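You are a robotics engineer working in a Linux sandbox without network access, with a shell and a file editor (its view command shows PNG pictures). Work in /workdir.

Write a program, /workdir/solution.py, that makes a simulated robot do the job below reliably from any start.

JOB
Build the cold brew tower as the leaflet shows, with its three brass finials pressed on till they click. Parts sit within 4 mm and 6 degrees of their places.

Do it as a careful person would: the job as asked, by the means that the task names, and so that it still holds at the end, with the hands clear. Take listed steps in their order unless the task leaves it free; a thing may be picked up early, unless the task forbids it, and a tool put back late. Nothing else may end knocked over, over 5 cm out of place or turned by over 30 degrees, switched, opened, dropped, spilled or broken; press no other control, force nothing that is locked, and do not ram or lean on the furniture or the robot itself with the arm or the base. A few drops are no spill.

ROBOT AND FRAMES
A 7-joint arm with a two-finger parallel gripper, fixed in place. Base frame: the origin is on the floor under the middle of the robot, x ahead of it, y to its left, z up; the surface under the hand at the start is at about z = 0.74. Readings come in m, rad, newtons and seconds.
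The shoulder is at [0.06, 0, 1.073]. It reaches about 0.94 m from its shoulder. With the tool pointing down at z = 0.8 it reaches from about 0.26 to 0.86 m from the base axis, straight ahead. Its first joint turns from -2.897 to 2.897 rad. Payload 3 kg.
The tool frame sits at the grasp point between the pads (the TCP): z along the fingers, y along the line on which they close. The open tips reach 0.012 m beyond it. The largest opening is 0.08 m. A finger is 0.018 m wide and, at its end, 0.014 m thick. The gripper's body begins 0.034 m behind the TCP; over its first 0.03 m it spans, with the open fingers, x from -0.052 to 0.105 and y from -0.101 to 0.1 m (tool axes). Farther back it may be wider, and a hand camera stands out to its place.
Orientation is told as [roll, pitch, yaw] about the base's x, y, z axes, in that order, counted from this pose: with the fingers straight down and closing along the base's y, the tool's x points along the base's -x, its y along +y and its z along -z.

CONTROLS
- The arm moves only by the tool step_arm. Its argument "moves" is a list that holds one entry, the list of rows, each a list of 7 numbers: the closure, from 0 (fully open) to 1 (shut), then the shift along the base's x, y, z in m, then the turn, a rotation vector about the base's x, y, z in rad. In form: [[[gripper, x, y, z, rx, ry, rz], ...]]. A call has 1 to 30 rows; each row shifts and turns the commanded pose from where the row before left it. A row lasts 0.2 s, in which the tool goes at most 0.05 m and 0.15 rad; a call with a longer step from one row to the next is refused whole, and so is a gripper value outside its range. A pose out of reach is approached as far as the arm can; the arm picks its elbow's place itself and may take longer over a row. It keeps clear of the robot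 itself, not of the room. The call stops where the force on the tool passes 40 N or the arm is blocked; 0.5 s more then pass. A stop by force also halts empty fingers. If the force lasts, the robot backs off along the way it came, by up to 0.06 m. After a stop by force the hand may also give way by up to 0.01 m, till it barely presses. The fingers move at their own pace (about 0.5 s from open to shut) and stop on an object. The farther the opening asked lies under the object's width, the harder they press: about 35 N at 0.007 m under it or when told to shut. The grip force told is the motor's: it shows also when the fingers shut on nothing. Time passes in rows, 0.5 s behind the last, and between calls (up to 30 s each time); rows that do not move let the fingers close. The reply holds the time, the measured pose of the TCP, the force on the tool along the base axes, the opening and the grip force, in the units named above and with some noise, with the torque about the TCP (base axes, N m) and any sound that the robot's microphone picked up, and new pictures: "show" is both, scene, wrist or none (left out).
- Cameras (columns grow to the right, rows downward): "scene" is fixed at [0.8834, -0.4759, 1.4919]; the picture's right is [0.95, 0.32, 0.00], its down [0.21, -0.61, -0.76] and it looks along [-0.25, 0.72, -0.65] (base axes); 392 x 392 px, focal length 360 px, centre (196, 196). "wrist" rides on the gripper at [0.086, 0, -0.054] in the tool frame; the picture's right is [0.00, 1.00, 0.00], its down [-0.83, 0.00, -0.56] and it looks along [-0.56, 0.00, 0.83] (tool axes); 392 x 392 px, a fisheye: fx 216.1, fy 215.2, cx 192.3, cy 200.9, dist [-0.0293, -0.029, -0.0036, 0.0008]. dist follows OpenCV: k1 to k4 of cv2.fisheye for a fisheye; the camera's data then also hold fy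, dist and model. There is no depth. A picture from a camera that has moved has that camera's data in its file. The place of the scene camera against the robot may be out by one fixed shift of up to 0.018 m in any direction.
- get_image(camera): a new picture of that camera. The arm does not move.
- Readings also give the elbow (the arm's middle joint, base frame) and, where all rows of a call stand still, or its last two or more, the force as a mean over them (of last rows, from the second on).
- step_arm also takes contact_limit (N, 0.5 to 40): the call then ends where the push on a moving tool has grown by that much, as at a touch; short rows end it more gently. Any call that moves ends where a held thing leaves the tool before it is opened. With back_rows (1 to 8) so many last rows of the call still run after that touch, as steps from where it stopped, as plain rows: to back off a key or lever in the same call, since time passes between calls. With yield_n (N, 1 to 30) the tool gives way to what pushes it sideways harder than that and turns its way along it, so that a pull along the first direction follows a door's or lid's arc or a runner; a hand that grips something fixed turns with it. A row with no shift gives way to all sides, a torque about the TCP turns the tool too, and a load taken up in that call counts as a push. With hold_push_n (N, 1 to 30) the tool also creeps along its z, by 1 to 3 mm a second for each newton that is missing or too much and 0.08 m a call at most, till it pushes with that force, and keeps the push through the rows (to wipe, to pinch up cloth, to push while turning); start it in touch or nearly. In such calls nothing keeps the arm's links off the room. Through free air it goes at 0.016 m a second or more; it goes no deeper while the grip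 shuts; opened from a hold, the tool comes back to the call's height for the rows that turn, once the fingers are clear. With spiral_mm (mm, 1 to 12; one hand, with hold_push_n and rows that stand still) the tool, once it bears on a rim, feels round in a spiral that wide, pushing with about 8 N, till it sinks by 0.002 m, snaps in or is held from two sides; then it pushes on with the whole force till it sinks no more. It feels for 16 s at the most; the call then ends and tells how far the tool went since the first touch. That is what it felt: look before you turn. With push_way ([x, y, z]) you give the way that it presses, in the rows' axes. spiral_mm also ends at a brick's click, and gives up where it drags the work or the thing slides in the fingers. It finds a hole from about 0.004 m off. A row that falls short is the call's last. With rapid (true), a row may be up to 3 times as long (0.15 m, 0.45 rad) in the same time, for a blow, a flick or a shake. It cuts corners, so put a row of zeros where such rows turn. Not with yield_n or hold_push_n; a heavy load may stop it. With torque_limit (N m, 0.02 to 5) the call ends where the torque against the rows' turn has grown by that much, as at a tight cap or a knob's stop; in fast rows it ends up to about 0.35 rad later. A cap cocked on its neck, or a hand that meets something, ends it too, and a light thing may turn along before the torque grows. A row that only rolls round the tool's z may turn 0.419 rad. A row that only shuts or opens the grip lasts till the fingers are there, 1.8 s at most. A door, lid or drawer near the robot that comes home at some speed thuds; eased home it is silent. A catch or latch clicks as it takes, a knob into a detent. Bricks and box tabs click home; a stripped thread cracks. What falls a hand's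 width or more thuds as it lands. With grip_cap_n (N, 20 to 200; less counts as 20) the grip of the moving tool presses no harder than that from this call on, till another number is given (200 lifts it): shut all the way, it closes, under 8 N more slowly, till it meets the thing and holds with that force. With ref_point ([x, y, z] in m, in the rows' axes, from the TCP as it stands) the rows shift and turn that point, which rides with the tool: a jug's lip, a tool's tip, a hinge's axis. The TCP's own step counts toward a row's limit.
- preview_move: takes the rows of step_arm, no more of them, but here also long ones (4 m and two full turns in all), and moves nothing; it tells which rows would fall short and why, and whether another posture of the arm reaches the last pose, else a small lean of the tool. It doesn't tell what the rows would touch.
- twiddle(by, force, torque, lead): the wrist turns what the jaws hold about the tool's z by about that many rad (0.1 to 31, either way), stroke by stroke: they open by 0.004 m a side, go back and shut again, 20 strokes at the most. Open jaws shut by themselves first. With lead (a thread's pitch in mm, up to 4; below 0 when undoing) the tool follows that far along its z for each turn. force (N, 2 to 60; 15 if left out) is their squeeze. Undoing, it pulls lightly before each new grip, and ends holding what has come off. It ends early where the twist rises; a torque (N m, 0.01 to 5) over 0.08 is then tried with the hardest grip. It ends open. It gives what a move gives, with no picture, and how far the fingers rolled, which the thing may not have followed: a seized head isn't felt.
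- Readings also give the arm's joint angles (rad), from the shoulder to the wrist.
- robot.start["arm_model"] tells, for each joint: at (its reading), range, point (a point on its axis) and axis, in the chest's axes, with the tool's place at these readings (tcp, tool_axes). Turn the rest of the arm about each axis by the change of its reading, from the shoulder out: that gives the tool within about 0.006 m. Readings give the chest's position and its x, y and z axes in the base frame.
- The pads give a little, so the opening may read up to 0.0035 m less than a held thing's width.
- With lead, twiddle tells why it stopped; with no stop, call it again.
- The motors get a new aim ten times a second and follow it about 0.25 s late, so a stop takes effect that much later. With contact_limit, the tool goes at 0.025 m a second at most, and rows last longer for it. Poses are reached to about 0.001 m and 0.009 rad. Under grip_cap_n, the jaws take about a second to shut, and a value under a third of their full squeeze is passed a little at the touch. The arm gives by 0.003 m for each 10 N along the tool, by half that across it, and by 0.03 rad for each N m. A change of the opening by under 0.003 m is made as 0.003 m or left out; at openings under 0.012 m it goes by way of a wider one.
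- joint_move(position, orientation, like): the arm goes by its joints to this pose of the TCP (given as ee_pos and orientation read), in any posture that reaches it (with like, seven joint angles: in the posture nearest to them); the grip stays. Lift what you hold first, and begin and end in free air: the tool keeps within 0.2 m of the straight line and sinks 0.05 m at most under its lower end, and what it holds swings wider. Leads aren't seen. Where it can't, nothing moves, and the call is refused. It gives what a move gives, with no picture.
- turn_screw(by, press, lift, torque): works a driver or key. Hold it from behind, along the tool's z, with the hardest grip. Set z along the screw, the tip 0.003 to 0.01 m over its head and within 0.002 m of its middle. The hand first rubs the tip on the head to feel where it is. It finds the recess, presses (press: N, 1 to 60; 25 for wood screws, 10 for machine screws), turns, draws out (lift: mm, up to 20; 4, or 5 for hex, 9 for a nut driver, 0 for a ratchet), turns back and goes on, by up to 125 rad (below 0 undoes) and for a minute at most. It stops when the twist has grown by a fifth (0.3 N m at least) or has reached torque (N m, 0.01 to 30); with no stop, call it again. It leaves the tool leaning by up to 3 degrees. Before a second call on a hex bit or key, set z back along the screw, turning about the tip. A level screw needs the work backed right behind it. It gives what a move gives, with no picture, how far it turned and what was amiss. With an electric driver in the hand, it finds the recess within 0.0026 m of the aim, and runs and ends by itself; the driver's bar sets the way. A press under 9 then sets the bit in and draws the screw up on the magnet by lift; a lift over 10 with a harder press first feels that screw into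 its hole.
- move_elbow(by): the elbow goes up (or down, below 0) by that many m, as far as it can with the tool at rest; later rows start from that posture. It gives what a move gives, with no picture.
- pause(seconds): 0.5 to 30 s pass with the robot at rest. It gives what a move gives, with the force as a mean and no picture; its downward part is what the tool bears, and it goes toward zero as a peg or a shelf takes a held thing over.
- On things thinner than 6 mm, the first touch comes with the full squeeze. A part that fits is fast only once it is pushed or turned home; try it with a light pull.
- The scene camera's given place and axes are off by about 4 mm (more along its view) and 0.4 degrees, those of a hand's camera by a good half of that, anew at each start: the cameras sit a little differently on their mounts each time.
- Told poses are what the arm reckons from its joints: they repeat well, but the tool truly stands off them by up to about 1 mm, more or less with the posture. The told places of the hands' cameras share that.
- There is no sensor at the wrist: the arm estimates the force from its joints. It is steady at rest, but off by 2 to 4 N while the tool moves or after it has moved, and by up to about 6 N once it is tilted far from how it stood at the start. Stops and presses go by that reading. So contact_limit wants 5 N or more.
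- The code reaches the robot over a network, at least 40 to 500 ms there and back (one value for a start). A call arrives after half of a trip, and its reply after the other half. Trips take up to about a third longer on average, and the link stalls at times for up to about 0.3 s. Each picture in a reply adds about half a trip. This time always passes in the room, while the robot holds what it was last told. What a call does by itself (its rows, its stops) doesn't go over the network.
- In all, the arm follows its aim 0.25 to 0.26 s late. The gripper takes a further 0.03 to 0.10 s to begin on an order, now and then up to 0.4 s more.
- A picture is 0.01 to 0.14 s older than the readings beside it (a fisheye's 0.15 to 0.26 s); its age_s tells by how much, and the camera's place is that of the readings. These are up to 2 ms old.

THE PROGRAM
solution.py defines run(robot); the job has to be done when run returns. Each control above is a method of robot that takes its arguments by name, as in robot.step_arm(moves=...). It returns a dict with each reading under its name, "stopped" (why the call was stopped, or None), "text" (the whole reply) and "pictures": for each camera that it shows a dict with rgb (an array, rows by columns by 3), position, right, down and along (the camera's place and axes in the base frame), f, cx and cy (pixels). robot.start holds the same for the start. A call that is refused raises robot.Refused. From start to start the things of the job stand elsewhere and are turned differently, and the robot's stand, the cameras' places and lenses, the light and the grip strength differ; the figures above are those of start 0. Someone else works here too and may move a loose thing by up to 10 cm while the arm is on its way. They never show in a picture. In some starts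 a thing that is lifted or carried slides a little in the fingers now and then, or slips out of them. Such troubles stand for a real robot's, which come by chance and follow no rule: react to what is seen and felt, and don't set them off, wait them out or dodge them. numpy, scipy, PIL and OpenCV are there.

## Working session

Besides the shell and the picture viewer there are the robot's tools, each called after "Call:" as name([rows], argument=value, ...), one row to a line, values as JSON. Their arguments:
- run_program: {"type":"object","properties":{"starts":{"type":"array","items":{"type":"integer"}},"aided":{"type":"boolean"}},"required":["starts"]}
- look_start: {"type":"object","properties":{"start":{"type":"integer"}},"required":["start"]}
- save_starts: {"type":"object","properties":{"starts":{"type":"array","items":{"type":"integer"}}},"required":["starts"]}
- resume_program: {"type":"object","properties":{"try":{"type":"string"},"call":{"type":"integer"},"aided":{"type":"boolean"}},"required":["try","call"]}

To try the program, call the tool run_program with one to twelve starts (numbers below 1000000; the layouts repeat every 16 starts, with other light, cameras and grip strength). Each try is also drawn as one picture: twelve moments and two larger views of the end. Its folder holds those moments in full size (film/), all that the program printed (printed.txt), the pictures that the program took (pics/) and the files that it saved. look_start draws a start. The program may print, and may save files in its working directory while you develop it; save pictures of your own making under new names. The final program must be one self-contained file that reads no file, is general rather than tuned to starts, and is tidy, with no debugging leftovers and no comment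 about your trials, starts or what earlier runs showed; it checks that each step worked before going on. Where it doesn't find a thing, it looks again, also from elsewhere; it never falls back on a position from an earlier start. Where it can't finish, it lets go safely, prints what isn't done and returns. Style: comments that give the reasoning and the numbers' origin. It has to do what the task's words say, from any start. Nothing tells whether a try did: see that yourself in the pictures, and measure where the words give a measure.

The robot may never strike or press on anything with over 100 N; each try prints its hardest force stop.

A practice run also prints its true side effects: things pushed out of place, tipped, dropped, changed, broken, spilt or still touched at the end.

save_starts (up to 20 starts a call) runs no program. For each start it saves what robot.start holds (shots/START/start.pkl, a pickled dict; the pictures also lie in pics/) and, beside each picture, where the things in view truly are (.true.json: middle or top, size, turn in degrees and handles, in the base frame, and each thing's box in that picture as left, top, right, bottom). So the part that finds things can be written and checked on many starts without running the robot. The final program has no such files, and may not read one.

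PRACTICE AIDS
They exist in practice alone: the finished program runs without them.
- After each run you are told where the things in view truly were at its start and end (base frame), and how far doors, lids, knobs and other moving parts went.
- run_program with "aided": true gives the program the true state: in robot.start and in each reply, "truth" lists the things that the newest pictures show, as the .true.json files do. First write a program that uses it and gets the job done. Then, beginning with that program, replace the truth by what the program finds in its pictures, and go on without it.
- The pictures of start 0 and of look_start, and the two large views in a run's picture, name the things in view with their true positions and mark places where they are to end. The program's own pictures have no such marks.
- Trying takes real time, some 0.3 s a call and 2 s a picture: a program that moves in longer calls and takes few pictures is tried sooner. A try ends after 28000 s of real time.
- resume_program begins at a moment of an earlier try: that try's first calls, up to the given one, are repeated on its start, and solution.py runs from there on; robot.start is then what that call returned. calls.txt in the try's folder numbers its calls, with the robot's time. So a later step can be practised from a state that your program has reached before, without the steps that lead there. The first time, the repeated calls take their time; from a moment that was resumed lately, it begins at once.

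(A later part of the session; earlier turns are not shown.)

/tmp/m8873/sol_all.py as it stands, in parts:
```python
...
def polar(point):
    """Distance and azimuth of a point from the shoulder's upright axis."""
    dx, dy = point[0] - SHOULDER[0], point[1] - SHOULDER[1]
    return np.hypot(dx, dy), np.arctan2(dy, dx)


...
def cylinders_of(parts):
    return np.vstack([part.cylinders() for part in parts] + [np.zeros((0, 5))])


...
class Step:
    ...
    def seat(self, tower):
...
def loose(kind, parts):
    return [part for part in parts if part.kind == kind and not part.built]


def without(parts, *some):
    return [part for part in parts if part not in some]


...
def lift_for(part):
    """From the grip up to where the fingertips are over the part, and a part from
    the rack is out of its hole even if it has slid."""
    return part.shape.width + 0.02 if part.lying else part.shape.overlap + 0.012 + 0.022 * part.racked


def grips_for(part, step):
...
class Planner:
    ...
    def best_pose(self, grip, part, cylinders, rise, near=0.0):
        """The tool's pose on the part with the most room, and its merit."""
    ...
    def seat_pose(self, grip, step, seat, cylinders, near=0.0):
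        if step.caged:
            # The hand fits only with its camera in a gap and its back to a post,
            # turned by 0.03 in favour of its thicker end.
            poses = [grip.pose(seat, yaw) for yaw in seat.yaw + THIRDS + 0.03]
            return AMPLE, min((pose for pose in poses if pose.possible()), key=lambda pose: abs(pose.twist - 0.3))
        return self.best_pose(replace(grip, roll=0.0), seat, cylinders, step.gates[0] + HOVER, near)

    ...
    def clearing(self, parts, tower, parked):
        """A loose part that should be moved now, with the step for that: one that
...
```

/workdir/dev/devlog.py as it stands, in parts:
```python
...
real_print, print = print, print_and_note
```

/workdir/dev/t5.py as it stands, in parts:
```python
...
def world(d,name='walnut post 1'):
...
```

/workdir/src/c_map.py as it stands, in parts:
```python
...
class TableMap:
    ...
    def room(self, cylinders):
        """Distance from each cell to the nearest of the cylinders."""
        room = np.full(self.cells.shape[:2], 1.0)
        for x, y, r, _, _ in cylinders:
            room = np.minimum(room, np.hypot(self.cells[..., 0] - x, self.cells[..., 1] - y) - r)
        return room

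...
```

```bash
cd /workdir && cat src/c_map.py
```

```text
# --------------------------------------------------------------------------
# Finding things on the table, to within a few millimetres.
# --------------------------------------------------------------------------

CELL = 0.002
SEEN = 0.33            # share of an outline that must lie on edges; chance gives up to 0.27
LEAFLET_HALF = 0.21    # the leaflet is an A3 sheet that leans back by 30 degrees

RODS = ("walnut post", "beech post", "needle", "filter")
# Bigger and plainer things come first, as each find blanks out its place.
LOOSE_KINDS = ["shelf", "shelf", "red lid", "blue lid", "coaster", "white lid", "grounds glass",
               "water glass", "filter", "finial", "finial", "finial", "carafe"]


def ramp(value, low, high):
    return np.clip((value - low) / (high - low), 0, 1)


def tints(rgb):
    """Warmth (red over blue), greenness and lightness as logarithms, so that
    light and colour cast only add a constant to them."""
    red, green, blue = np.moveaxis(np.log(rgb + 6), -1, 0)
    return np.stack([red - blue, green - (red + blue) / 2, (red + green + blue) / 3], -1)


def mean_over(image, inside, reach):
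    """Mean of the image over a figure round each cell; inside(x, y) draws it."""
    kernel = inside(*np.meshgrid(*[span(CELL * np.ceil(reach / CELL), CELL)] * 2)).astype(np.float32)
    return cv2.filter2D(image.astype(np.float32), -1, kernel / kernel.sum())


def ring_mean(image, inner, outer):
    return mean_over(image, lambda x, y: (np.hypot(x, y) >= inner) & (np.hypot(x, y) <= outer), outer)


def box_mean(image, yaw, xs, ys):
    def inside(x, y):
        along, across = x * np.cos(yaw) + y * np.sin(yaw), y * np.cos(yaw) - x * np.sin(yaw)
        return (along >= xs[0]) & (along <= xs[1]) & (across >= ys[0]) & (across <= ys[1])
    return mean_over(image, inside, np.hypot(np.abs(xs).max(), np.abs(ys).max()))


class TableMap:
    """Views laid over each other as seen from straight above.  What is at the
    chosen height comes out sharp; colours are told against the table's."""

    def __init__(self, views, middle, reach):
        x, y = np.meshgrid(middle[0] + span(reach, CELL), middle[1] + span(reach, CELL))
        self.cells = np.stack([x, y, np.full_like(x, TABLE)], -1)
        self.views = [(view, self.against_table(view)) for view in views]
        self.layers = {}

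    @staticmethod
    def against_table(view):
        """The table is the one large bluish surface under the camera."""
        colours = tints(view.rgb)
        under = np.stack(np.meshgrid(span(0.6, 0.01), span(0.6, 0.01), [0.0]), -1)[:, :, 0]
        uv = view.project(under * (view.eye[2] - TABLE + 0.1) / 0.4 + [*view.eye[:2], TABLE])
        seen = sample(colours, uv)[view.shows(uv)]
        cool = np.percentile(seen[:, 0], 10)
        return colours - np.median(seen[np.abs(seen[:, 0] - cool) < 0.1], 0)

    def layer(self, height):
        """Warmth, greenness and lightness on a level plane; near views count most."""
        if height not in self.layers:
            total, weights = np.zeros(self.cells.shape, np.float32), np.zeros(self.cells.shape[:2], np.float32)
            for view, colours in self.views:
                reach = 2.5 * (view.eye[2] - TABLE)
                near = np.ix_(np.abs(self.cells[:, 0, 1] - view.eye[1]) < reach,
                              np.abs(self.cells[0, :, 0] - view.eye[0]) < reach)
                points = self.cells[near] + height * UP
                if points.size:
                    uv = view.project(points)
                    weight = view.shows(uv) * (0.3 / np.linalg.norm(points - view.eye, axis=-1)) ** 4
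                    total[near] += weight[..., None] * sample(colours, uv)
                    weights[near] += weight
            unseen = weights == 0
            total[unseen], weights[unseen] = (0.3, 0, -2), 1    # nothing in the kit is this dark
            self.layers[height] = np.moveaxis(total / weights[..., None], -1, 0)
        return self.layers[height]

    def bare(self, height=0.0):
        warm, green, light = self.layer(height)
        return ramp(np.abs(warm), 0.18, 0.09) * ramp(light, -1.2, -0.9)

    def walnut(self, height):
        warm, green, light = self.layer(height)
        return ramp(warm, 0.22, 0.4) * ramp(green, 0.0, -0.025) * ramp(green, -0.2, -0.13) * ramp(light, 0.2, 0.0)

    def band(self, signal, r):
        """How much a thin circle stands out on both sides, all the way round."""
        stands_out = []
        for middle in np.arange(8) * np.pi / 4:
            inner, on, outer = (
                mean_over(signal, lambda x, y: (np.abs(np.hypot(x, y) - radius) < 0.0014)
                          & (np.abs(wrap(np.arctan2(y, x) - middle)) < np.pi / 8), r + 0.006)
                for radius in (r - 0.0045, r, r + 0.0045))
            stands_out.append(on - np.maximum(inner, outer))
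        return np.sort(stands_out, 0)[1:-1].mean(0)

    def score(self, kind, yaw):
        """How well the kind fits at each cell: about 1 on it, about 0 elsewhere.
        The limits lie between the table's colour and that of the material."""
        if kind == "base":
            return ring_mean(self.walnut(0.026), 0, 0.085) - ring_mean(self.walnut(0.026), 0.1, 0.115)
        if kind == "shelf":
            wood = self.walnut(0.012)
            arms = np.min([box_mean(wood, yaw + third, (0.04, 0.078), (-0.012, 0.012)) for third in THIRDS], 0)
            gaps = np.mean([box_mean(wood, yaw + third, (-0.075, -0.05), (-0.02, 0.02)) for third in THIRDS], 0)
            return (arms + ring_mean(wood, 0.026, 0.038)) / 2 - (gaps + ring_mean(wood, 0, 0.014)) / 2
        if kind == "rack":
            warm, green, _ = self.layer(0.024)
            wood = ramp(warm, 0.4, 0.65) * ramp(green, -0.05, -0.01)
            return 2 * box_mean(wood, yaw, (-0.1, 0.1), (-0.05, 0.05)) - 1.6 * box_mean(wood, yaw, (-0.115, 0.115), (-0.065, 0.065))
        if kind == "leaflet":    # the middle of its foot line, with yaw pointing into it
            warm, _, light = self.layer(0.0)
            paper = ramp(warm, 0.1, 0.2) * ramp(light, -0.05, 0.15)    # so are floor and wall, beyond the table
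            return (box_mean(paper, yaw, (0, 0.03), (-LEAFLET_HALF, LEAFLET_HALF)) * (self.inland > 0.05)
                    * box_mean(self.bare(), yaw, (-0.02, 0), (-LEAFLET_HALF, LEAFLET_HALF)))
        shape = SHAPES[kind]
        r = shape.solid[0][2]
        if shape.clear:
            warm, green, _ = self.layer(round(np.mean([edge[0][0, 2] for edge in shape.edges[:2]]), 3))
            signal = {"carafe": 40 * warm, "grounds glass": 10 * warm - 20 * green,
                      "water glass": -20 * warm - 20 * green}[kind]
            green = self.layer(0.03)[1]    # the glass itself is a little greener than the table
            tint = ramp(ring_mean(green, 0, r) - np.minimum(ring_mean(green, r + 0.01, r + 0.025), 0.01), -0.004, 0.012)
            band = self.band(signal, r) * (0.2 + 0.8 * tint if kind == "carafe" else 1)
            disc = ramp(ring_mean(green, 0.012, r) - np.maximum(ring_mean(green, r + 0.004, r + 0.015), 0), 0, 0.03)
            return (np.maximum(band, 0) + 0.5 * disc) * ramp(ring_mean(self.bare(), 0, 0.05), 0.15, 0.45)
        if shape.height > 0.1:    # only on its axis is a post wood or brass at every height
            slices = [ramp(self.layer(height)[0], 0.2, 0.4) for height in (0.025, 0.06, 0.095)]
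            return (np.min([ring_mean(cut, 0, 0.7 * r) for cut in slices], 0)
                    - np.min([ring_mean(cut, r + 0.005, r + 0.012) for cut in slices], 0))
        height = {"filter": 0.004, "finial": 0.012}.get(kind, 0.016)
        warm, green, light = self.layer(height)
        pale = ramp(warm, 0.08, 0.15) * ramp(warm, 0.5, 0.35)
        material = {"red lid": ramp(warm, 0.3, 0.6) * ramp(green, -0.12, -0.2),
                    "blue lid": ramp(warm, -0.15, -0.3),
                    "coaster": ramp(warm, 0.5, 0.68) * ramp(green, -0.05, -0.015),
                    "white lid": pale * ramp(light, 0.1, 0.35),
                    "filter": pale * ramp(light, -0.5, -0.25),
                    "finial": ramp(warm, 0.35, 0.65) * ramp(green, -0.01, 0.04)}[kind]
        hole = 0.009 if kind.endswith("lid") else 0
        return (ring_mean(material, hole, r - 0.001) - ring_mean(material, r + 0.004, r + 0.012)) \
            * ramp(ring_mean(self.bare(), r + 0.01, r + 0.03), 0.1, 0.3)

    @cached_property
    def inland(self):
        """Distance from each cell to the table's edge; negative off the table."""
        bare = cv2.morphologyEx((self.bare() > 0.5).astype(np.uint8), cv2.MORPH_OPEN, np.ones((9, 9), np.uint8))
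        patches = cv2.findContours(bare, cv2.RETR_EXTERNAL, cv2.CHAIN_APPROX_SIMPLE)[0]
        top = np.zeros_like(bare)
        cv2.fillConvexPoly(top, cv2.convexHull(max(patches, key=cv2.contourArea)), 1)
        return CELL * (cv2.distanceTransform(top, cv2.DIST_L2, 5) - cv2.distanceTransform(1 - top, cv2.DIST_L2, 5))

    def room(self, cylinders):
        """Distance from each cell to the nearest of the cylinders."""
        room = np.full(self.cells.shape[:2], 1.0)
        for x, y, r, _, _ in cylinders:
            room = np.minimum(room, np.hypot(self.cells[..., 0] - x, self.cells[..., 1] - y) - r)
        return room

    def peaks(self, scores, yaws, count, length=0.0):
        """The best few distinct places for a thing so long, each with its yaw and score."""
        best, found = np.max(scores, 0), []
        for _ in range(count):
            cell = np.unravel_index(best.argmax(), best.shape)
            yaw = yaws[np.argmax([score[cell] for score in scores])]
            found.append((self.cells[cell], yaw, best[cell]))
            axis = self.cells[cell] + span(length / 2, 0.005)[:, None] * heading(yaw)
            best[self.room([(x, y, 0.012, 0, 0) for x, y, _ in axis]) < 0] = -np.inf
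        return found

    def places(self, kind, others, count, yaws=None):
        """The likeliest places for the kind that are not taken by others, with their scores."""
        yaws = np.arange(0, PERIODS.get(kind, 0.1), 0.2) if yaws is None else yaws
        allowed = self.room(cylinders_of(others)) > SHAPES[kind].solid[0][2] - 0.005
        scores = [self.score(kind, yaw) * allowed for yaw in yaws]
        return [(resting(kind, cell, yaw), score) for cell, yaw, score in self.peaks(scores, yaws, count)]

    def find(self, kind, others):
        """The best place for the kind, and its score."""
        best = self.places(kind, others, 1)[0]
        return self.places(kind, others, 1, best[0].yaw + span(0.09, 0.03))[0] if kind in PERIODS else best

    def rods(self, kind, others, room, count):
        """Where the newest view shows two parallel edges, as far apart as the sides
        of the kind when it lies on the table, with something strange between them."""
        (view, colours), shape = self.views[-1], SHAPES[kind]
        _, _, r, bottom, top = shape.walls[0]
        axis = self.cells + (resting(kind, SHOULDER, 0, *shape.lies).middle[2] - TABLE) * UP
        weight = np.array([(1 + 0.7 * strangeness(view, colours, row, others, room)) * view.shows(view.project(row)) for row in axis])
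        weight *= room.is_free(self.cells)
        yaws, scores = np.arange(60) * np.pi / 60, []
        for fan in yaws.reshape(-1, 5):    # an edge's direction need only be right to 0.1 rad
            across = np.cross(heading(fan[2]), axis - view.eye)
            across *= r / np.linalg.norm(across, axis=-1, keepdims=True)
            left, right = view.project(axis + across), view.project(axis - across)
            normal = (left - right) / (np.linalg.norm(left - right, axis=-1, keepdims=True) + 1e-9)
            both = np.sqrt(view.evidence(left, normal) * view.evidence(right, normal)) * weight
            scores += [box_mean(both, yaw, np.array([-0.5, 0.5]) * (top - bottom), (-0.0011, 0.0011)) for yaw in fan]
        offset = (shape.height - top - bottom) / 2
        return [resting(kind, cell + offset * heading(way), way, *shape.lies)
                for cell, yaw, _ in self.peaks(scores, yaws, count, shape.height) for way in (yaw, yaw + np.pi)]


def strangeness(view, colours, points, others, room):
    """1 where the view shows wood or metal at the points although their sight lines
    end on the bare table, -1 where it shows the table, 0 where it cannot tell."""
    uv = view.project(points)
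    ground = view.eye + (points - view.eye) * (TABLE - view.eye[2]) / (points[:, 2:] - view.eye[2])
    bare = room.is_free(ground) & ~hidden(ground, view.eye, cylinders_of(others) + [0, 0, 0.002, -0.01, 0.002])
    warm = ramp(sample(colours, uv)[:, 0], 0.08, 0.25)
    return view.shows(uv) * (warm * bare - (1 - warm) * ~hidden(points, view.eye, cylinders_of(others)))


def nearest_views(views, part):
    return sorted(views, key=lambda view: apart(view.eye, part.at))


def fit_standing(views, part, others, reach):
    """Measure a part that stands on a known floor, so far from where it is believed."""
    turns = part.kind in PERIODS
    search = [(0, span(reach, 0.002)), (1, span(reach, 0.002))] + [(5, span(0.12, 0.04))] * turns
    return measure(views, part, others, (0.01, 0.01, 0.0006, 0, 0, 0.1 * turns), search)


def fit_lying(views, part, others):
    """Measure a part that lies flat; its ends are known less well than its sides."""
    search = [(0, span(0.25 * part.shape.height, 0.0025)), (1, span(0.006, 0.002)), (5, span(0.015, 0.003) / part.shape.height)]
    return measure(views, part, others, (0.02, 0.004, 0.0006, 0, 0, 0.2), search, turn(part.yaw), part.middle)


def toppled(place):
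    """The ways in which a squat part may lie, about where it seems to stand."""
    return [resting(place.kind, place.at, yaw, lean) for lean in place.shape.lies
            for yaw in np.arange(0, 2 * np.pi, 0.014 / place.shape.height)]


def propped(rod, eye):
    """The ways in which a rod may rest that only seems to lie flat from eye: with
    one end raised, or on top of a shelf, the base or the rack."""
    ends, ways = np.array([0, rod.shape.height])[:, None] * UP, []
    for lean, floor in [(np.pi / 2 + tilt, 0) for tilt in span(0.425, 0.05)] + [(np.pi / 2, 0.012), (np.pi / 2, 0.025)]:
        heights = resting(rod.kind, eye, 0, lean, TABLE + floor).point(ends)[:, 2:]
        sights = rod.point(ends) - eye
        foot, top = eye + sights * (heights - eye[2]) / sights[:, 2:]
        ways.append(resting(rod.kind, (foot + top) / 2, np.arctan2(*(top - foot)[1::-1]), lean, TABLE + floor))
    return ways


def likeliest(views, ways, others, room, aside):
    """The two best of some ways to lie, each shifted to where it fits best."""
    tried = []
    for part in ways:
        frame, search = turn(part.yaw), [(0, span(0.25 * part.shape.height, 0.0025)), (1, span(aside, 0.002))]
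        merit, change = try_placings(views, part, others, search, frame)[0]
        tried.append((merit, nudged(part, change, frame, part.at)))
    return [part for _, part in sorted(tried, key=lambda trial: -trial[0]) if can_be(part, others, room)][:2]


def can_be(part, others, room):
    """Whether a part could rest so.  A known part may have lent it its edges, and
    then the two are in one place.  A lying part cannot run through another, and
    a propped one needs something to lean on."""
    x, y, r, bottom, top = cylinders_of(other for other in others if other.shape.clear == part.shape.clear or part.lying).T
    axis = part.point(np.linspace(0, part.shape.height, 21)[:, None] * UP)
    out = np.hypot(axis[:, :1] - x, axis[:, 1:2] - y) - r
    over = np.maximum(axis[:, 2:] - top, bottom - axis[:, 2:])
    if (np.maximum(out + 0.2 * r, over)[10] < 0).any() or part.lowest < TABLE - 0.004 or not room.is_free(axis[10:11])[0]:
        return False
    flat = part.lowest < TABLE + 0.004 and any(abs(part.lean - lean) < 0.03 for lean in part.shape.lies)
    return not part.lying or -0.003 < np.maximum(out, over).min() < (1 if flat else part.shape.width / 2 + 0.004)


def recognise(views, part, others, room, middle, reach, guesses):
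    """The pose of the part that puts most of its outline on edges, and the share
    that does.  Guesses are tried, and what the map shows round the middle."""
    table, shape = TableMap(views, middle, reach), part.shape
    fits = [fit_lying(views, guess, others) if guess.lying else fit_standing(views, guess, others, 0.016) for guess in guesses]
    for place, _ in table.places(part.kind, others, 3):
        yaw = part.yaw + wrap(place.yaw - part.yaw, PERIODS[part.kind]) if part.kind in PERIODS else 0.0
        fits.append(fit_standing(views, replace(place, axes=turn(yaw), shape=shape), others, 0.008))
        if part.kind not in RODS:    # about as broad as long, so its colour shows it lying too
            fits += [fit_lying(views, way, others)
                     for way in likeliest(nearest_views(views, place)[:1], toppled(place), others, room, 0.016)]
    for rod in table.rods(part.kind, others, room, 3) if part.kind in RODS else ():
        fits.append(fit_lying(views, rod, others))
        for way in likeliest(views, propped(rod, views[-1].eye), others, room, 0.002):
            found, support = measure(views, way, others, (0.01, 0.004, 0.002, 0, 0.03, 0.1), (), turn(way.yaw), way.middle)
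            fits.append((found, support - 0.04))    # more freedom always fits a little better
    rated = [(10.0, (part, 0.0))]    # under 10 points more than chance prove nothing
    for found, support in (fit for fit in fits if can_be(fit[0], others, room)):
        points = sum(len(visible_outline(view, found, others)[0]) for view in views)
        if part.kind in RODS and points:
            # Their edges are weak in their own shadow.  Their colour makes up for
            # that, and tells the long pin from the short tenon.
            axis = found.point(np.arange(0.001, shape.height, SPACING)[:, None] * UP)
            support += 0.4 * sum(strangeness(*seen, axis, others, room).sum() for seen in table.views) / points - 0.06
        rated.append(((support - SEEN) * points, (found, support)))
    DEV.rated(rated)  #dev
    return max(rated, key=lambda rating: rating[0])[1]
```

```bash
cd /workdir && cat dev/t5.py && cat dev/devlog.py | head -150 && ls runs/035_start89
```

```text
"""t5.py a b : dry-run the planner and the routes on saved layouts"""
from ld import *
import time
class FakeRobot: Refused=KeyError; start={'opening':.08,'ee_pos':[.15,.48,1.07],'orientation':[0,0,0]}
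LEAF={4:(.824,.353,.66),5:(.714,.467,.90),6:(.917,.325,.91),14:(.849,.431,.71),15:(.846,.329,.67)}
def world(d,name='walnut post 1'):
    B=Builder(FakeRobot); B.room=Room.__new__(Room); B.room.caution=0
    if os.path.exists(d+'/world.pkl'):
        P,c,i,l=pickle.load(open(d+'/world.pkl','rb')); B.parts=[Part(*p) for p in P]
        B.room.cells=c.astype(float); B.room.inland=i; B.room.leaflet=Part('leaflet',*l)
    else:
        S.RESUME=(d.split('/')[-1],name); DEV.restore(B)
    for p in B.parts: p.racked=bool(not p.built and p.at[2]>TABLE+.003 and not p.lying)
    if (k:=int(d.split('start')[1])%16) in LEAF: B.room.leaflet=resting('leaflet',np.array([*LEAF[k][:2],0]),LEAF[k][2])
    B.tower=B.tower or {'base':B.parts[0]}; B.parts[0].built=True; B.planner=Planner(B.room,B.steps); return B
WORLDS=[d for d in sorted(glob.glob('/workdir/runs/029_start*')) if d[-2:]!='49']+['/workdir/runs/'+x for x in ('031_start65','026_start44','026_start45','025_start62','025_start63')]
if __name__=='__main__':
  for d in WORLDS[int(sys.argv[1]):int(sys.argv[2])]:
    B=world(d); P=B.planner; t0=time.time(); out=[]
    for _ in range(10):
        c=P.clearing(B.parts,B.tower,B.parked)
        if c is None: break
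        p,st=c; spot=st.place; _,g,pose=P.plan([p],B.parts,st,spot); out.append('PARK %s r%.2f p%.0f ->r%.2f'%(p.kind,polar(p.at)[0],np.degrees(g.pitch),polar(spot.at)[0])); B.parts.remove(p); B.parts.append(spot); B.parked.append(spot)
    t1=time.time()
    for st in B.steps:
        seat=st.seat(B.tower); pl=P.plan(loose(st.kind,B.parts),B.parts,st,seat)
        if pl is None: out.append('NONE '+st.name); p=loose(st.kind,B.parts)[0]
        else:
            p,g,pose=pl; c=B.room.shaft(pose,lift_for(p),hand_balls(g.opening),cylinders_of(B.besides(p)))
            if abs(g.pitch)>.2 or c<.008 or g.arm: out.append('%s r%.2f p%.0f t%.1f c%.0f%s'%(st.name,polar(p.at)[0],np.degrees(g.pitch),pose.twist,c*1e3,' A' if g.arm else ''))
        B.parts.remove(p); B.parts.append(seat); B.tower[st.name]=seat
    print(int(d[-2:])%16,'t %.0f %.0f'%(t1-t0,time.time()-t1),'; '.join(out))


class Dev:
    def __init__(self):
        self.lines, self.said, self.pending, self.truth = [], 0, None, None
        self.log, self.clock, self.calls, self.states, self.sizes = [], 0, 0, {}, []
        np.set_printoptions(suppress=True, precision=3, linewidth=200)

    def note(self, *words):
        if self.sizes:
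            words, self.sizes = words + ("servo", *self.sizes), []
        line = " ".join(map(str, ["%5.0f" % self.clock, *[np.round(w, 4) if isinstance(w, float) else w for w in words]]))
        if "again close" in line and self.truth:
            t = min(self.truth, key=lambda t: np.linalg.norm(np.subtract(t["centre"], words[2])))
            line += " T %s %s %s" % (t["name"].split()[-1], t["centre"], t.get("tilt"))
        self.lines.append(line)
        if LOUD or (any(k in line for k in ("!!", "SLID")) and not DROPS and "snap" not in line and "left the tool" not in line):
            self.said += 1
            if self.said < 9: real_print(line[:125])

    def hand(self, tag, b, view, fits, found):
        tcp, axes = b.arm.tcp, b.arm.axes
        self.fit(tag, view, in_room(b.last_seen, tcp, axes), in_room(found, tcp, axes), 0.0, b.parts, turn(b.arm.pose.yaw))
        self.lines[-1] += " pts " + str([round(float(f[0])) for f in fits])
        if np.linalg.norm((found.at - b.last_seen.at)[::2]) > 1e-6:
            self.note("SLID", found.kind, tag, (found.at - b.last_seen.at) * 1e3, [round(float(f[0])) for f in fits])

    def call(self, arm, rows, guard):
        r = arm.reply
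        self.clock = r["clock"]
        if r.get("truth"):
            self.truth = r["truth"]["things"] if isinstance(r["truth"], dict) else r["truth"]
            self.log.append(("truth", self.clock, self.truth))
        self.reply = {k: v for k, v in r.items() if k not in ("pictures", "truth")}
        self.log.append(("call", self.reply, guard, np.sum(rows, 0)))
        known = {"stopped", "text", "clock", "ee_pos", "orientation", "ft_force", "mean force", "wrist_torque", "opening",
                 "finger_force", "joint angles", "elbow", "pictures", "truth", "chest position", "chest axes",
                 "joints allow a turn about the tool's z of", "stops so far", "hardest press of base, trunk or arm so far"}
        extra = {k: v for k, v in r.items() if k not in known and not k.startswith('stopped')}
        if extra or (r["stopped"] and "contact_limit" not in guard):
            self.note("  !!", r["stopped"], extra, np.round(r["joint angles"], 2))

    def fit(self, tag, view, before, after, support, others, frame=np.eye(3)):
        pack = lambda p: (p.kind, p.at.copy(), p.axes.copy())
        self.log.append(("fit", tag, np.array(view.picture["position"]), self.reply, pack(before), pack(after), support,
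                         [pack(o) for o in others]))
        rot = Rotation.from_matrix(after.axes @ before.axes.T).as_rotvec() @ frame
        self.note("  %-6s %-13s sup %.2f d" % (tag, after.kind, support), np.round((after.at - before.at) @ frame * 1e3, 1), np.round(rot * 1e3))

    def rated(self, rated):
        best = sorted(rated, key=lambda r: -r[0])[:4]
        self.note("  rated", *["%.0f/%.2f(%.3f %.3f %.3f y%.2f l%.2f)" % (m, f[1], *f[0].middle, f[0].yaw, f[0].lean) for m, f in best])

    def drop(self, b, step):
        """Practice: let the part go somewhere along its carry, to try the recovery."""
        if step.place or not DROPS.get(step.name):
            return
        low, high = DROPS[step.name].pop(0)
        self.pending = [np.random.default_rng(int(abs(b.arm.tcp[0]) * 1e6)).integers(low, high + 1), b]

    def dropping(self, thing, k):
        rows, (n, b) = np.array(k["moves"][0]), self.pending
        if b.held is None:
            self.pending = None
            return thing(**k)
        if len(rows) < n + 2 and "contact_limit" not in k:
            self.pending[0] = max(n - len(rows), 0)
            return thing(**k)
        self.pending = None
        if "contact_limit" in k:
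            return thing(**k)
        rows = rows[:n + 2]
        rows[-2:, 0] = 1 - (b.held.shape.width + 0.008) / FULL_OPENING
        first = thing(moves=[rows.tolist() + [[rows[-1, 0], 0, 0, 0.02, 0, 0, 0]]])
        reply = dict(thing(moves=[[[1.0, 0, 0, 0, 0, 0, 0]] * 3]))
        self.note("  !! DROP", b.held.kind, n, in_room(b.held, np.array(first["ee_pos"]), tool_axes(first)).at - 0.02 * UP, first.get("heard"), reply["opening"])
        reply["stopped"] = "the held thing left the tool"
        return reply

    def trace(self, size):
        self.sizes.append(round(size * 1e3, 1))

    def wrap(self, robot):
        dev = self
        self.__init__()

        class Counting:
            def __getattr__(_, name):
                thing = getattr(robot, name)
                if not callable(thing) or name == "Refused":
                    return thing

                def call(**k):
                    reply = dev.dropping(thing, k) if dev.pending and name == "step_arm" else thing(**k)
                    dev.calls += 1
                    return reply
                return call
        return Counting()

    def checkpoint(self, b, name):
        import pickle
        pack = lambda p: (p.kind, p.at.copy(), p.axes.copy(), p.built, p.racked)
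        index = lambda p: [i for i, q in enumerate(b.parts) if q is p][0]
        self.states[name] = dict(calls=self.calls, mount=b.mount, parts=[pack(p) for p in b.parts],
                                 tower={k: index(p) for k, p in b.tower.items()}, parked=[index(p) for p in b.parked if p in b.parts],
                                 arm=(b.arm.closure, b.arm.aim_tcp, b.arm.aim_axes))
        self.states["room"] = (b.room.cells[0, 0], b.room.inland.astype(np.float16), b.room.leaflet and pack(b.room.leaflet))
        pickle.dump(self.states, open("states.pkl", "wb"))
        self.note("=== %s (call %d)" % (name, self.calls))
        return name == STOP_AT

    def restore(self, b):
        import pickle
        if not RESUME:
            return False
        self.states = pickle.load(open("/workdir/runs/%s/states.pkl" % RESUME[0], "rb"))
        s = self.states[RESUME[1]]
        self.calls, b.mount, b.parts = s["calls"], s["mount"], [Part(*p) for p in s["parts"]]
        for p in b.parts: p.racked = bool(not p.built and p.at[2] > TABLE + 0.003)
        b.tower, b.parked = {k: b.parts[i] for k, i in s["tower"].items()}, [b.parts[i] for i in s["parked"]]
        b.arm.closure, b.arm.aim_tcp, b.arm.aim_axes = s["arm"]; b.changed = len(b.tower) == 1
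        corner, inland, leaflet = self.states["room"]
        b.room = Room.__new__(Room); b.room.caution = 0
        x, y = np.meshgrid(*[np.arange(len(inland)) * CELL] * 2)
        b.room.cells, b.room.inland, b.room.leaflet = np.stack([x, y, 0 * x], -1) + corner, inland.astype(np.float32), leaflet and Part(*leaflet)
        return True

    def save(self, builder):
        import pickle
        pickle.dump((builder.mount, self.log), open("log.pkl", "wb"))
        open("notes.txt", "w").write("\n".join(self.lines) + "\n")
        print("built", len(builder.tower), "clicks", builder.arm.clicks)


def print_and_note(*words, print=print):
    DEV.lines.append("PRINT " + " ".join(map(str, words)))
    if not (DROPS and "slipped" in str(words)): print(*words)


DEV, LOUD, DROPS = Dev(), False, {}
real_print, print = print, print_and_note
calls.txt
film
film.png
log.pkl
notes.txt
pics
printed.txt
solution.py
states.pkl
```

```bash
cd /workdir/dev && grep -n "park\|again\|found\|PRINT" ../runs/035_start89/notes.txt | head -70; cat > t40.py <<'EOF'
from t5 import *
B=world('/workdir/runs/035_start89','finial 3'); P=B.planner
for p in B.parts: print(p.kind,p.built,np.round(p.at,3),'r %.3f az %.2f'%polar(p.at),round(p.lean,2), p in B.parked)
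print('leaflet',B.room.leaflet.at,B.room.leaflet.yaw)
st=[s for s in B.steps if s.name=='finial 3'][0]; seat=st.seat(B.tower)
f=loose('finial',B.parts)[0]
cyl=cylinders_of(without(B.parts,f))
for g in grips_for(f,st):
    a=P.best_pose(g,f,cyl,lift_for(f)); b=P.seat_pose(g,st,seat,cyl)
    print(round(np.degrees(g.pitch)),round(a[0],4),a[1] and round(a[1].twist,2),round(b[0],4))
print(P.clearing(B.parts,B.tower,[]))
EOF
OMP_NUM_THREADS=1 python3 t40.py
```

```text
4:   54 found shelf [0.444 0.408 0.74 ] 0.99
5:   54 found shelf [0.34  0.592 0.74 ] 0.99
6:   54 found red lid [ 0.81  -0.102  0.74 ] 1.0
7:   54 found blue lid [0.786 0.434 0.74 ] 1.0
8:   54 found coaster [0.706 0.104 0.74 ] 0.98
9:   54 found white lid [0.522 0.184 0.74 ] 1.0
10:   54 found grounds glass [0.77  0.012 0.74 ] 1.88
11:   54 found water glass [0.906 0.002 0.74 ] 1.87
12:   54 found filter [0.85  0.226 0.74 ] 1.0
13:   54 found finial [0.308 0.406 0.74 ] 1.0
14:   54 found finial [0.608 0.14  0.74 ] 0.99
15:   54 found finial [0.622 0.092 0.74 ] 0.97
16:   54 found carafe [0.804 0.122 0.74 ] 2.23
30:  112 === park blue lid [0.188 0.574 0.748] 0.0
119:PRINT carafe: the carafe slipped out of the fingers
121:  385 again carafe [0.803 0.203 0.765] lean 1.57 sup 0.55
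123:  393 again close carafe [0.803 0.203 0.765] lean 1.57 yaw 1.61 sup 0.61
126:  393 === park carafe [0.208 0.694 0.765] 1.5708
144:  450 === park carafe [0.208 0.694 0.776] 0.0
316:PRINT upper shelf: the shelf slipped out of the fingers
318:  959 again shelf [0.34  0.591 0.746] lean 0.00 sup 0.85
320:  967 again close shelf [0.339 0.591 0.747] lean 0.00 yaw 0.29 sup 0.88
344:PRINT finial 1: the finial slipped out of the fingers
346: 1036 again finial [0.31  0.409 0.752] lean 0.00 sup 0.85
348: 1044 again close finial [0.31  0.41  0.752] lean 0.00 yaw -0.00 sup 0.80
359:PRINT finial 1: the finial slipped out of the fingers
361: 1072 again finial [0.562 0.176 0.75 ] lean 1.57 sup 0.71
363: 1080 again close finial [0.562 0.176 0.75 ] lean 1.57 yaw -0.69 sup 0.68
398:PRINT finial 3: no room for a grip on the finial
399:PRINT finial 3: no room for a grip on the finial
400:PRINT finial 3: no room for a grip on the finial
401:PRINT finial 3: no room for a grip on the finial
402:PRINT finial 3: no room for a grip on the finial
403:PRINT finial 3: no room for a grip on the finial
405:PRINT Not done: the finial 3 is not in place; still to be placed: finial 3, water glass, needle, blue lid
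base True [0.648 0.294 0.74 ] r 0.658 az 0.46 0.0 False
rack False [0.536 0.615 0.74 ] r 0.777 az 0.91 0.0 False
needle False [0.604 0.575 0.746] r 0.792 az 0.81 0.0 False
water glass False [0.906 0.002 0.74 ] r 0.846 az 0.00 0.0 False
blue lid False [0.188 0.573 0.74 ] r 0.587 az 1.35 0.0 False
walnut post True [0.665 0.228 0.75 ] r 0.647 az 0.36 0.0 False
walnut post True [0.697 0.341 0.75 ] r 0.723 az 0.49 0.0 False
walnut post True [0.583 0.312 0.75 ] r 0.609 az 0.54 0.0 False
coaster True [0.648 0.293 0.762] r 0.658 az 0.46 0.0 False
carafe True [0.648 0.293 0.774] r 0.657 az 0.46 0.0 False
white lid True [0.648 0.294 0.84 ] r 0.658 az 0.46 0.0 False
shelf True [0.648 0.294 0.886] r 0.657 az 0.46 0.0 False
grounds glass True [0.647 0.293 0.878] r 0.657 az 0.46 0.0 False
filter True [0.647 0.293 0.883] r 0.656 az 0.46 0.0 False
red lid True [0.648 0.293 0.928] r 0.656 az 0.46 0.0 False
beech post True [0.665 0.229 0.898] r 0.647 az 0.36 0.0 False
beech post True [0.697 0.341 0.898] r 0.723 az 0.49 0.0 False
beech post True [0.583 0.312 0.898] r 0.609 az 0.54 0.0 False
shelf True [0.648 0.294 0.998] r 0.658 az 0.46 0.0 False
finial False [0.553 0.184 0.75 ] r 0.526 az 0.36 1.57 False
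finial True [0.666 0.229 1.01 ] r 0.648 az 0.36 0.0 False
finial True [0.698 0.341 1.01 ] r 0.723 az 0.49 0.0 False
leaflet [0.994 0.238 0.74 ] 0.8300000000000001
-90 -inf None -inf
90 -inf None 0.0085
-75 -inf None -inf
105 -inf None 0.0081
-105 -inf None -inf
75 -inf None 0.0086
-60 -inf None 0.0088
120 -inf None 0.0053
-120 -inf None -inf
60 -inf None 0.0087
-50 -inf None 0.0092
130 -inf None -inf
-130 -inf None -inf
50 -inf None 0.009
-42 -inf None 0.0093
138 -inf None -inf
-34 -inf None 0.0094
146 -inf None -inf
-26 -inf None 0.0096
154 -inf None -inf
None
```

View /workdir/runs/035_start89/film.png

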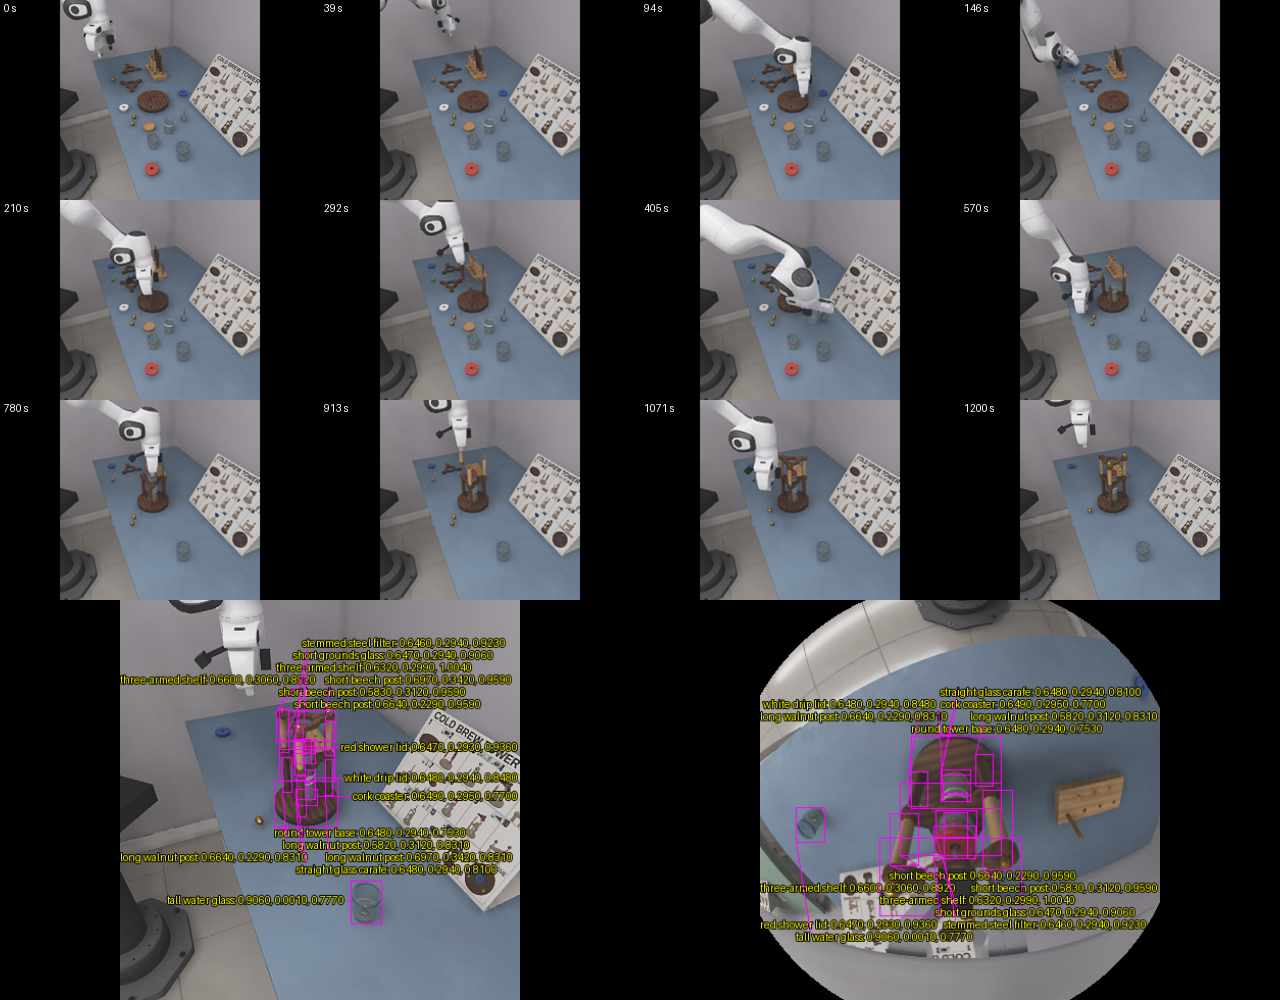

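```bash
cd /workdir && python3 - <<'EOF'
import glob,re
for f in sorted(glob.glob('runs/029_*/notes.txt')+glob.glob('runs/032_*/notes.txt')+glob.glob('runs/035_*/notes.txt')+glob.glob('runs/026_*/notes.txt')+glob.glob('runs/025_*/notes.txt')):
    L=open(f).read().split('\n'); t=None
    for i,l in enumerate(L):
        if ' gripped ' in l: t=int(l.split()[0])
        if l.startswith('PRINT') and 'slipped' in l:
            ts=[int(x.split()[0]) for x in L[max(0,i-2):i] if x.split() and x.split()[0].isdigit()]
            nxt=[x for x in L[i:i+40] if 'again close' in x][:1]
            print(f[5:16],l[6:].split(':')[0],ts[-1]-t,nxt[0][18:90] if nxt else None)
EOF
cat dev/mc.py
```

```text
025_start36 red lid 3 None
025_start36 red lid 3 None
025_start36 finial 1 2 None
025_start62 walnut post 1 7 None
026_start40 needle 0 None
026_start42 walnut post 1 0 None
029_start52 lower shelf 2 shelf [0.273 0.48  0.746] lean 0.00 yaw 1.54 sup 0.88
029_start52 upper shelf 3 shelf [0.151 0.66  0.747] lean 0.00 yaw 0.81 sup 0.90
029_start52 finial 3 6 finial [0.291 0.264 0.752] lean 0.00 yaw -0.00 sup 0.79
029_start52 blue lid 11 blue lid [0.724 0.216 0.748] lean 0.00 yaw 0.22 sup 0.79
029_start54 upper shelf 2 shelf [0.32  0.475 0.746] lean 0.00 yaw 0.81 sup 0.85
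029_start54 blue lid 4 blue lid [0.85  0.139 0.747] lean 0.00 yaw -0.00 sup 0.86
029_start55 water glass 4 water glass [ 0.625 -0.076  0.769] lean 1.57 yaw -1.59 sup 0.49
029_start57 beech post 1 9 beech post [0.608 0.501 0.801] lean 0.00 yaw -0.00 sup 0.82
029_start57 upper shelf 2 shelf [0.34  0.594 0.746] lean 0.00 yaw 0.29 sup 0.87
029_start57 finial 3 2 finial [0.617 0.094 0.752] lean 0.00 yaw -0.00 sup 0.79
029_start58 filter 9 filter [0.588 0.224 0.78 ] lean 0.00 yaw -0.00 sup 0.73
032_start70 carafe 4 carafe [0.688 0.274 0.765] lean 1.57 yaw 1.89 sup 0.47
032_start74 walnut post 1 2 walnut post [0.592 0.584 0.829] lean 0.00 yaw -0.00 sup 0.81
032_start74 blue lid 4 blue lid [0.39  0.59  0.748] lean 0.00 yaw -0.00 sup 0.71
032_start80 coaster 5 coaster [0.485 0.075 0.748] lean 0.00 yaw -0.00 sup 0.87
032_start81 upper shelf 4 shelf [0.307 0.354 0.746] lean 0.00 yaw 1.21 sup 0.86
035_start85 walnut post 1 2 finial [0.435 0.582 0.752] lean 0.00 yaw -0.00 sup 0.79
035_start85 filter 4 filter [0.474 0.356 0.78 ] lean 0.00 yaw 0.00 sup 0.74
035_start87 carafe 2 carafe [ 0.595 -0.082  0.777] lean 0.00 yaw -0.00 sup 0.47
035_start87 upper shelf 2 shelf [0.206 0.544 0.746] lean 0.00 yaw 1.82 sup 0.80
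035_start88 filter 3 filter [0.59  0.007 0.78 ] lean 0.00 yaw -0.00 sup 0.76
035_start88 finial 3 6 finial [0.511 0.059 0.75 ] lean 1.57 yaw 1.34 sup 0.54
035_start89 carafe 4 carafe [0.803 0.203 0.765] lean 1.57 yaw 1.61 sup 0.61
035_start89 upper shelf 2 shelf [0.339 0.591 0.747] lean 0.00 yaw 0.29 sup 0.88
035_start89 finial 1 3 finial [0.31  0.41  0.752] lean 0.00 yaw -0.00 sup 0.80
035_start89 finial 1 4 finial [0.562 0.176 0.75 ] lean 1.57 yaw -0.69 sup 0.68
035_start90 blue lid 4 blue lid [0.43  0.536 0.748] lean 0.00 yaw -0.00 sup 0.68
035_start93 carafe 5 carafe [0.552 0.113 0.765] lean 1.57 yaw -2.68 sup 0.62
035_start93 finial 1 4 finial [0.532 0.002 0.75 ] lean 1.57 yaw 0.84 sup 0.56
"""mc.py half n 'step;step' [spread] : parts fallen near where they stood; can the planner recover?"""
from t5 import *
RUNS=[]
for k in range(16):
    c=[d for d in sorted(glob.glob('/workdir/runs/03[2-9]_start*')+glob.glob('/workdir/runs/029_start*')) if int(d.split('start')[1])%16==k and 'blue lid' in pickle.load(open(d+'/states.pkl','rb'))]
    if c: RUNS.append(c[0])
RUNS.append('/workdir/runs/032_start70')
def fallen(B,step,rng,spread):
    pl=B.planner.plan(loose(step.kind,B.parts),B.parts,step,step.seat(B.tower))
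    p=pl[0] if pl else loose(step.kind,B.parts)[0]
    while True:
        at=p.at+heading(rng.uniform(0,7))*rng.uniform(*spread)
        n=resting(p.kind,at,rng.uniform(0,7),p.shape.lies or 0)
        a,b=n.cylinders(),cylinders_of(without(B.parts,p))
        gap=np.hypot(a[:,None,0]-b[:,0],a[:,None,1]-b[:,1])-a[:,None,2]-b[:,2]
        gap=gap[:,b[:,3]<TABLE+.05]
        if gap.min()>0 and B.room.from_edge(n.middle[None])[0]>.01 and B.room.from_leaflet(n.middle[None])[0]>.03: break
    p.at,p.axes,p.racked=n.at,n.axes,False
    return p
def recover(B,step):
    P=B.planner; out=[]; B.parked=[]
    for _ in range(13):
        c=P.clearing(B.parts,B.tower,B.parked)
        if c is None: break
        p,st=c; spot=st.place; pl=P.plan([p],B.parts,st,spot)
        if pl is None: out.append('NOPLAN '+p.kind); break
        out.append('%s p%.0f%s'%(p.kind,np.degrees(pl[1].pitch),' L' if spot.lying else '')); B.parts.remove(p); B.parts.append(spot); B.parked+=[] if spot.lying else [spot]
    ok=all(P.plan([q],B.parts,step,step.seat(B.tower)) for q in loose(step.kind,B.parts) if q.lying) and P.plan(loose(step.kind,B.parts),B.parts,step,step.seat(B.tower))
    return bool(ok),out
def case(d,name,i,spread):
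    B=world(d,name); step=[s for s in B.steps if s.name==name][0]
    rng=np.random.default_rng([int(d.split('start')[1]),len(name),i]); return B,step,fallen(B,step,rng,spread)
if __name__=='__main__':
    half,n,names=int(sys.argv[1]),int(sys.argv[2]),sys.argv[3].split(';'); spread=eval(sys.argv[4]) if len(sys.argv)>4 else (.02,.07)
    for d in RUNS[half::2]:
        for name in names:
            if name not in pickle.load(open(d+'/states.pkl','rb')): continue
            for i in range(n):
                B,step,p=case(d,name,i,spread); t=time.time(); base=B.tower['base']
                desc='r %.2f dbase %.2f rel %.1f'%(polar(p.middle)[0],apart(p.middle,base.at),wrap(p.yaw-polar(p.middle)[1]))
                ok,out=recover(B,step)
                print('OK  ' if ok else 'FAIL',d[-11:],name,i,desc,'t %.0f'%(time.time()-t),out,flush=True)
```

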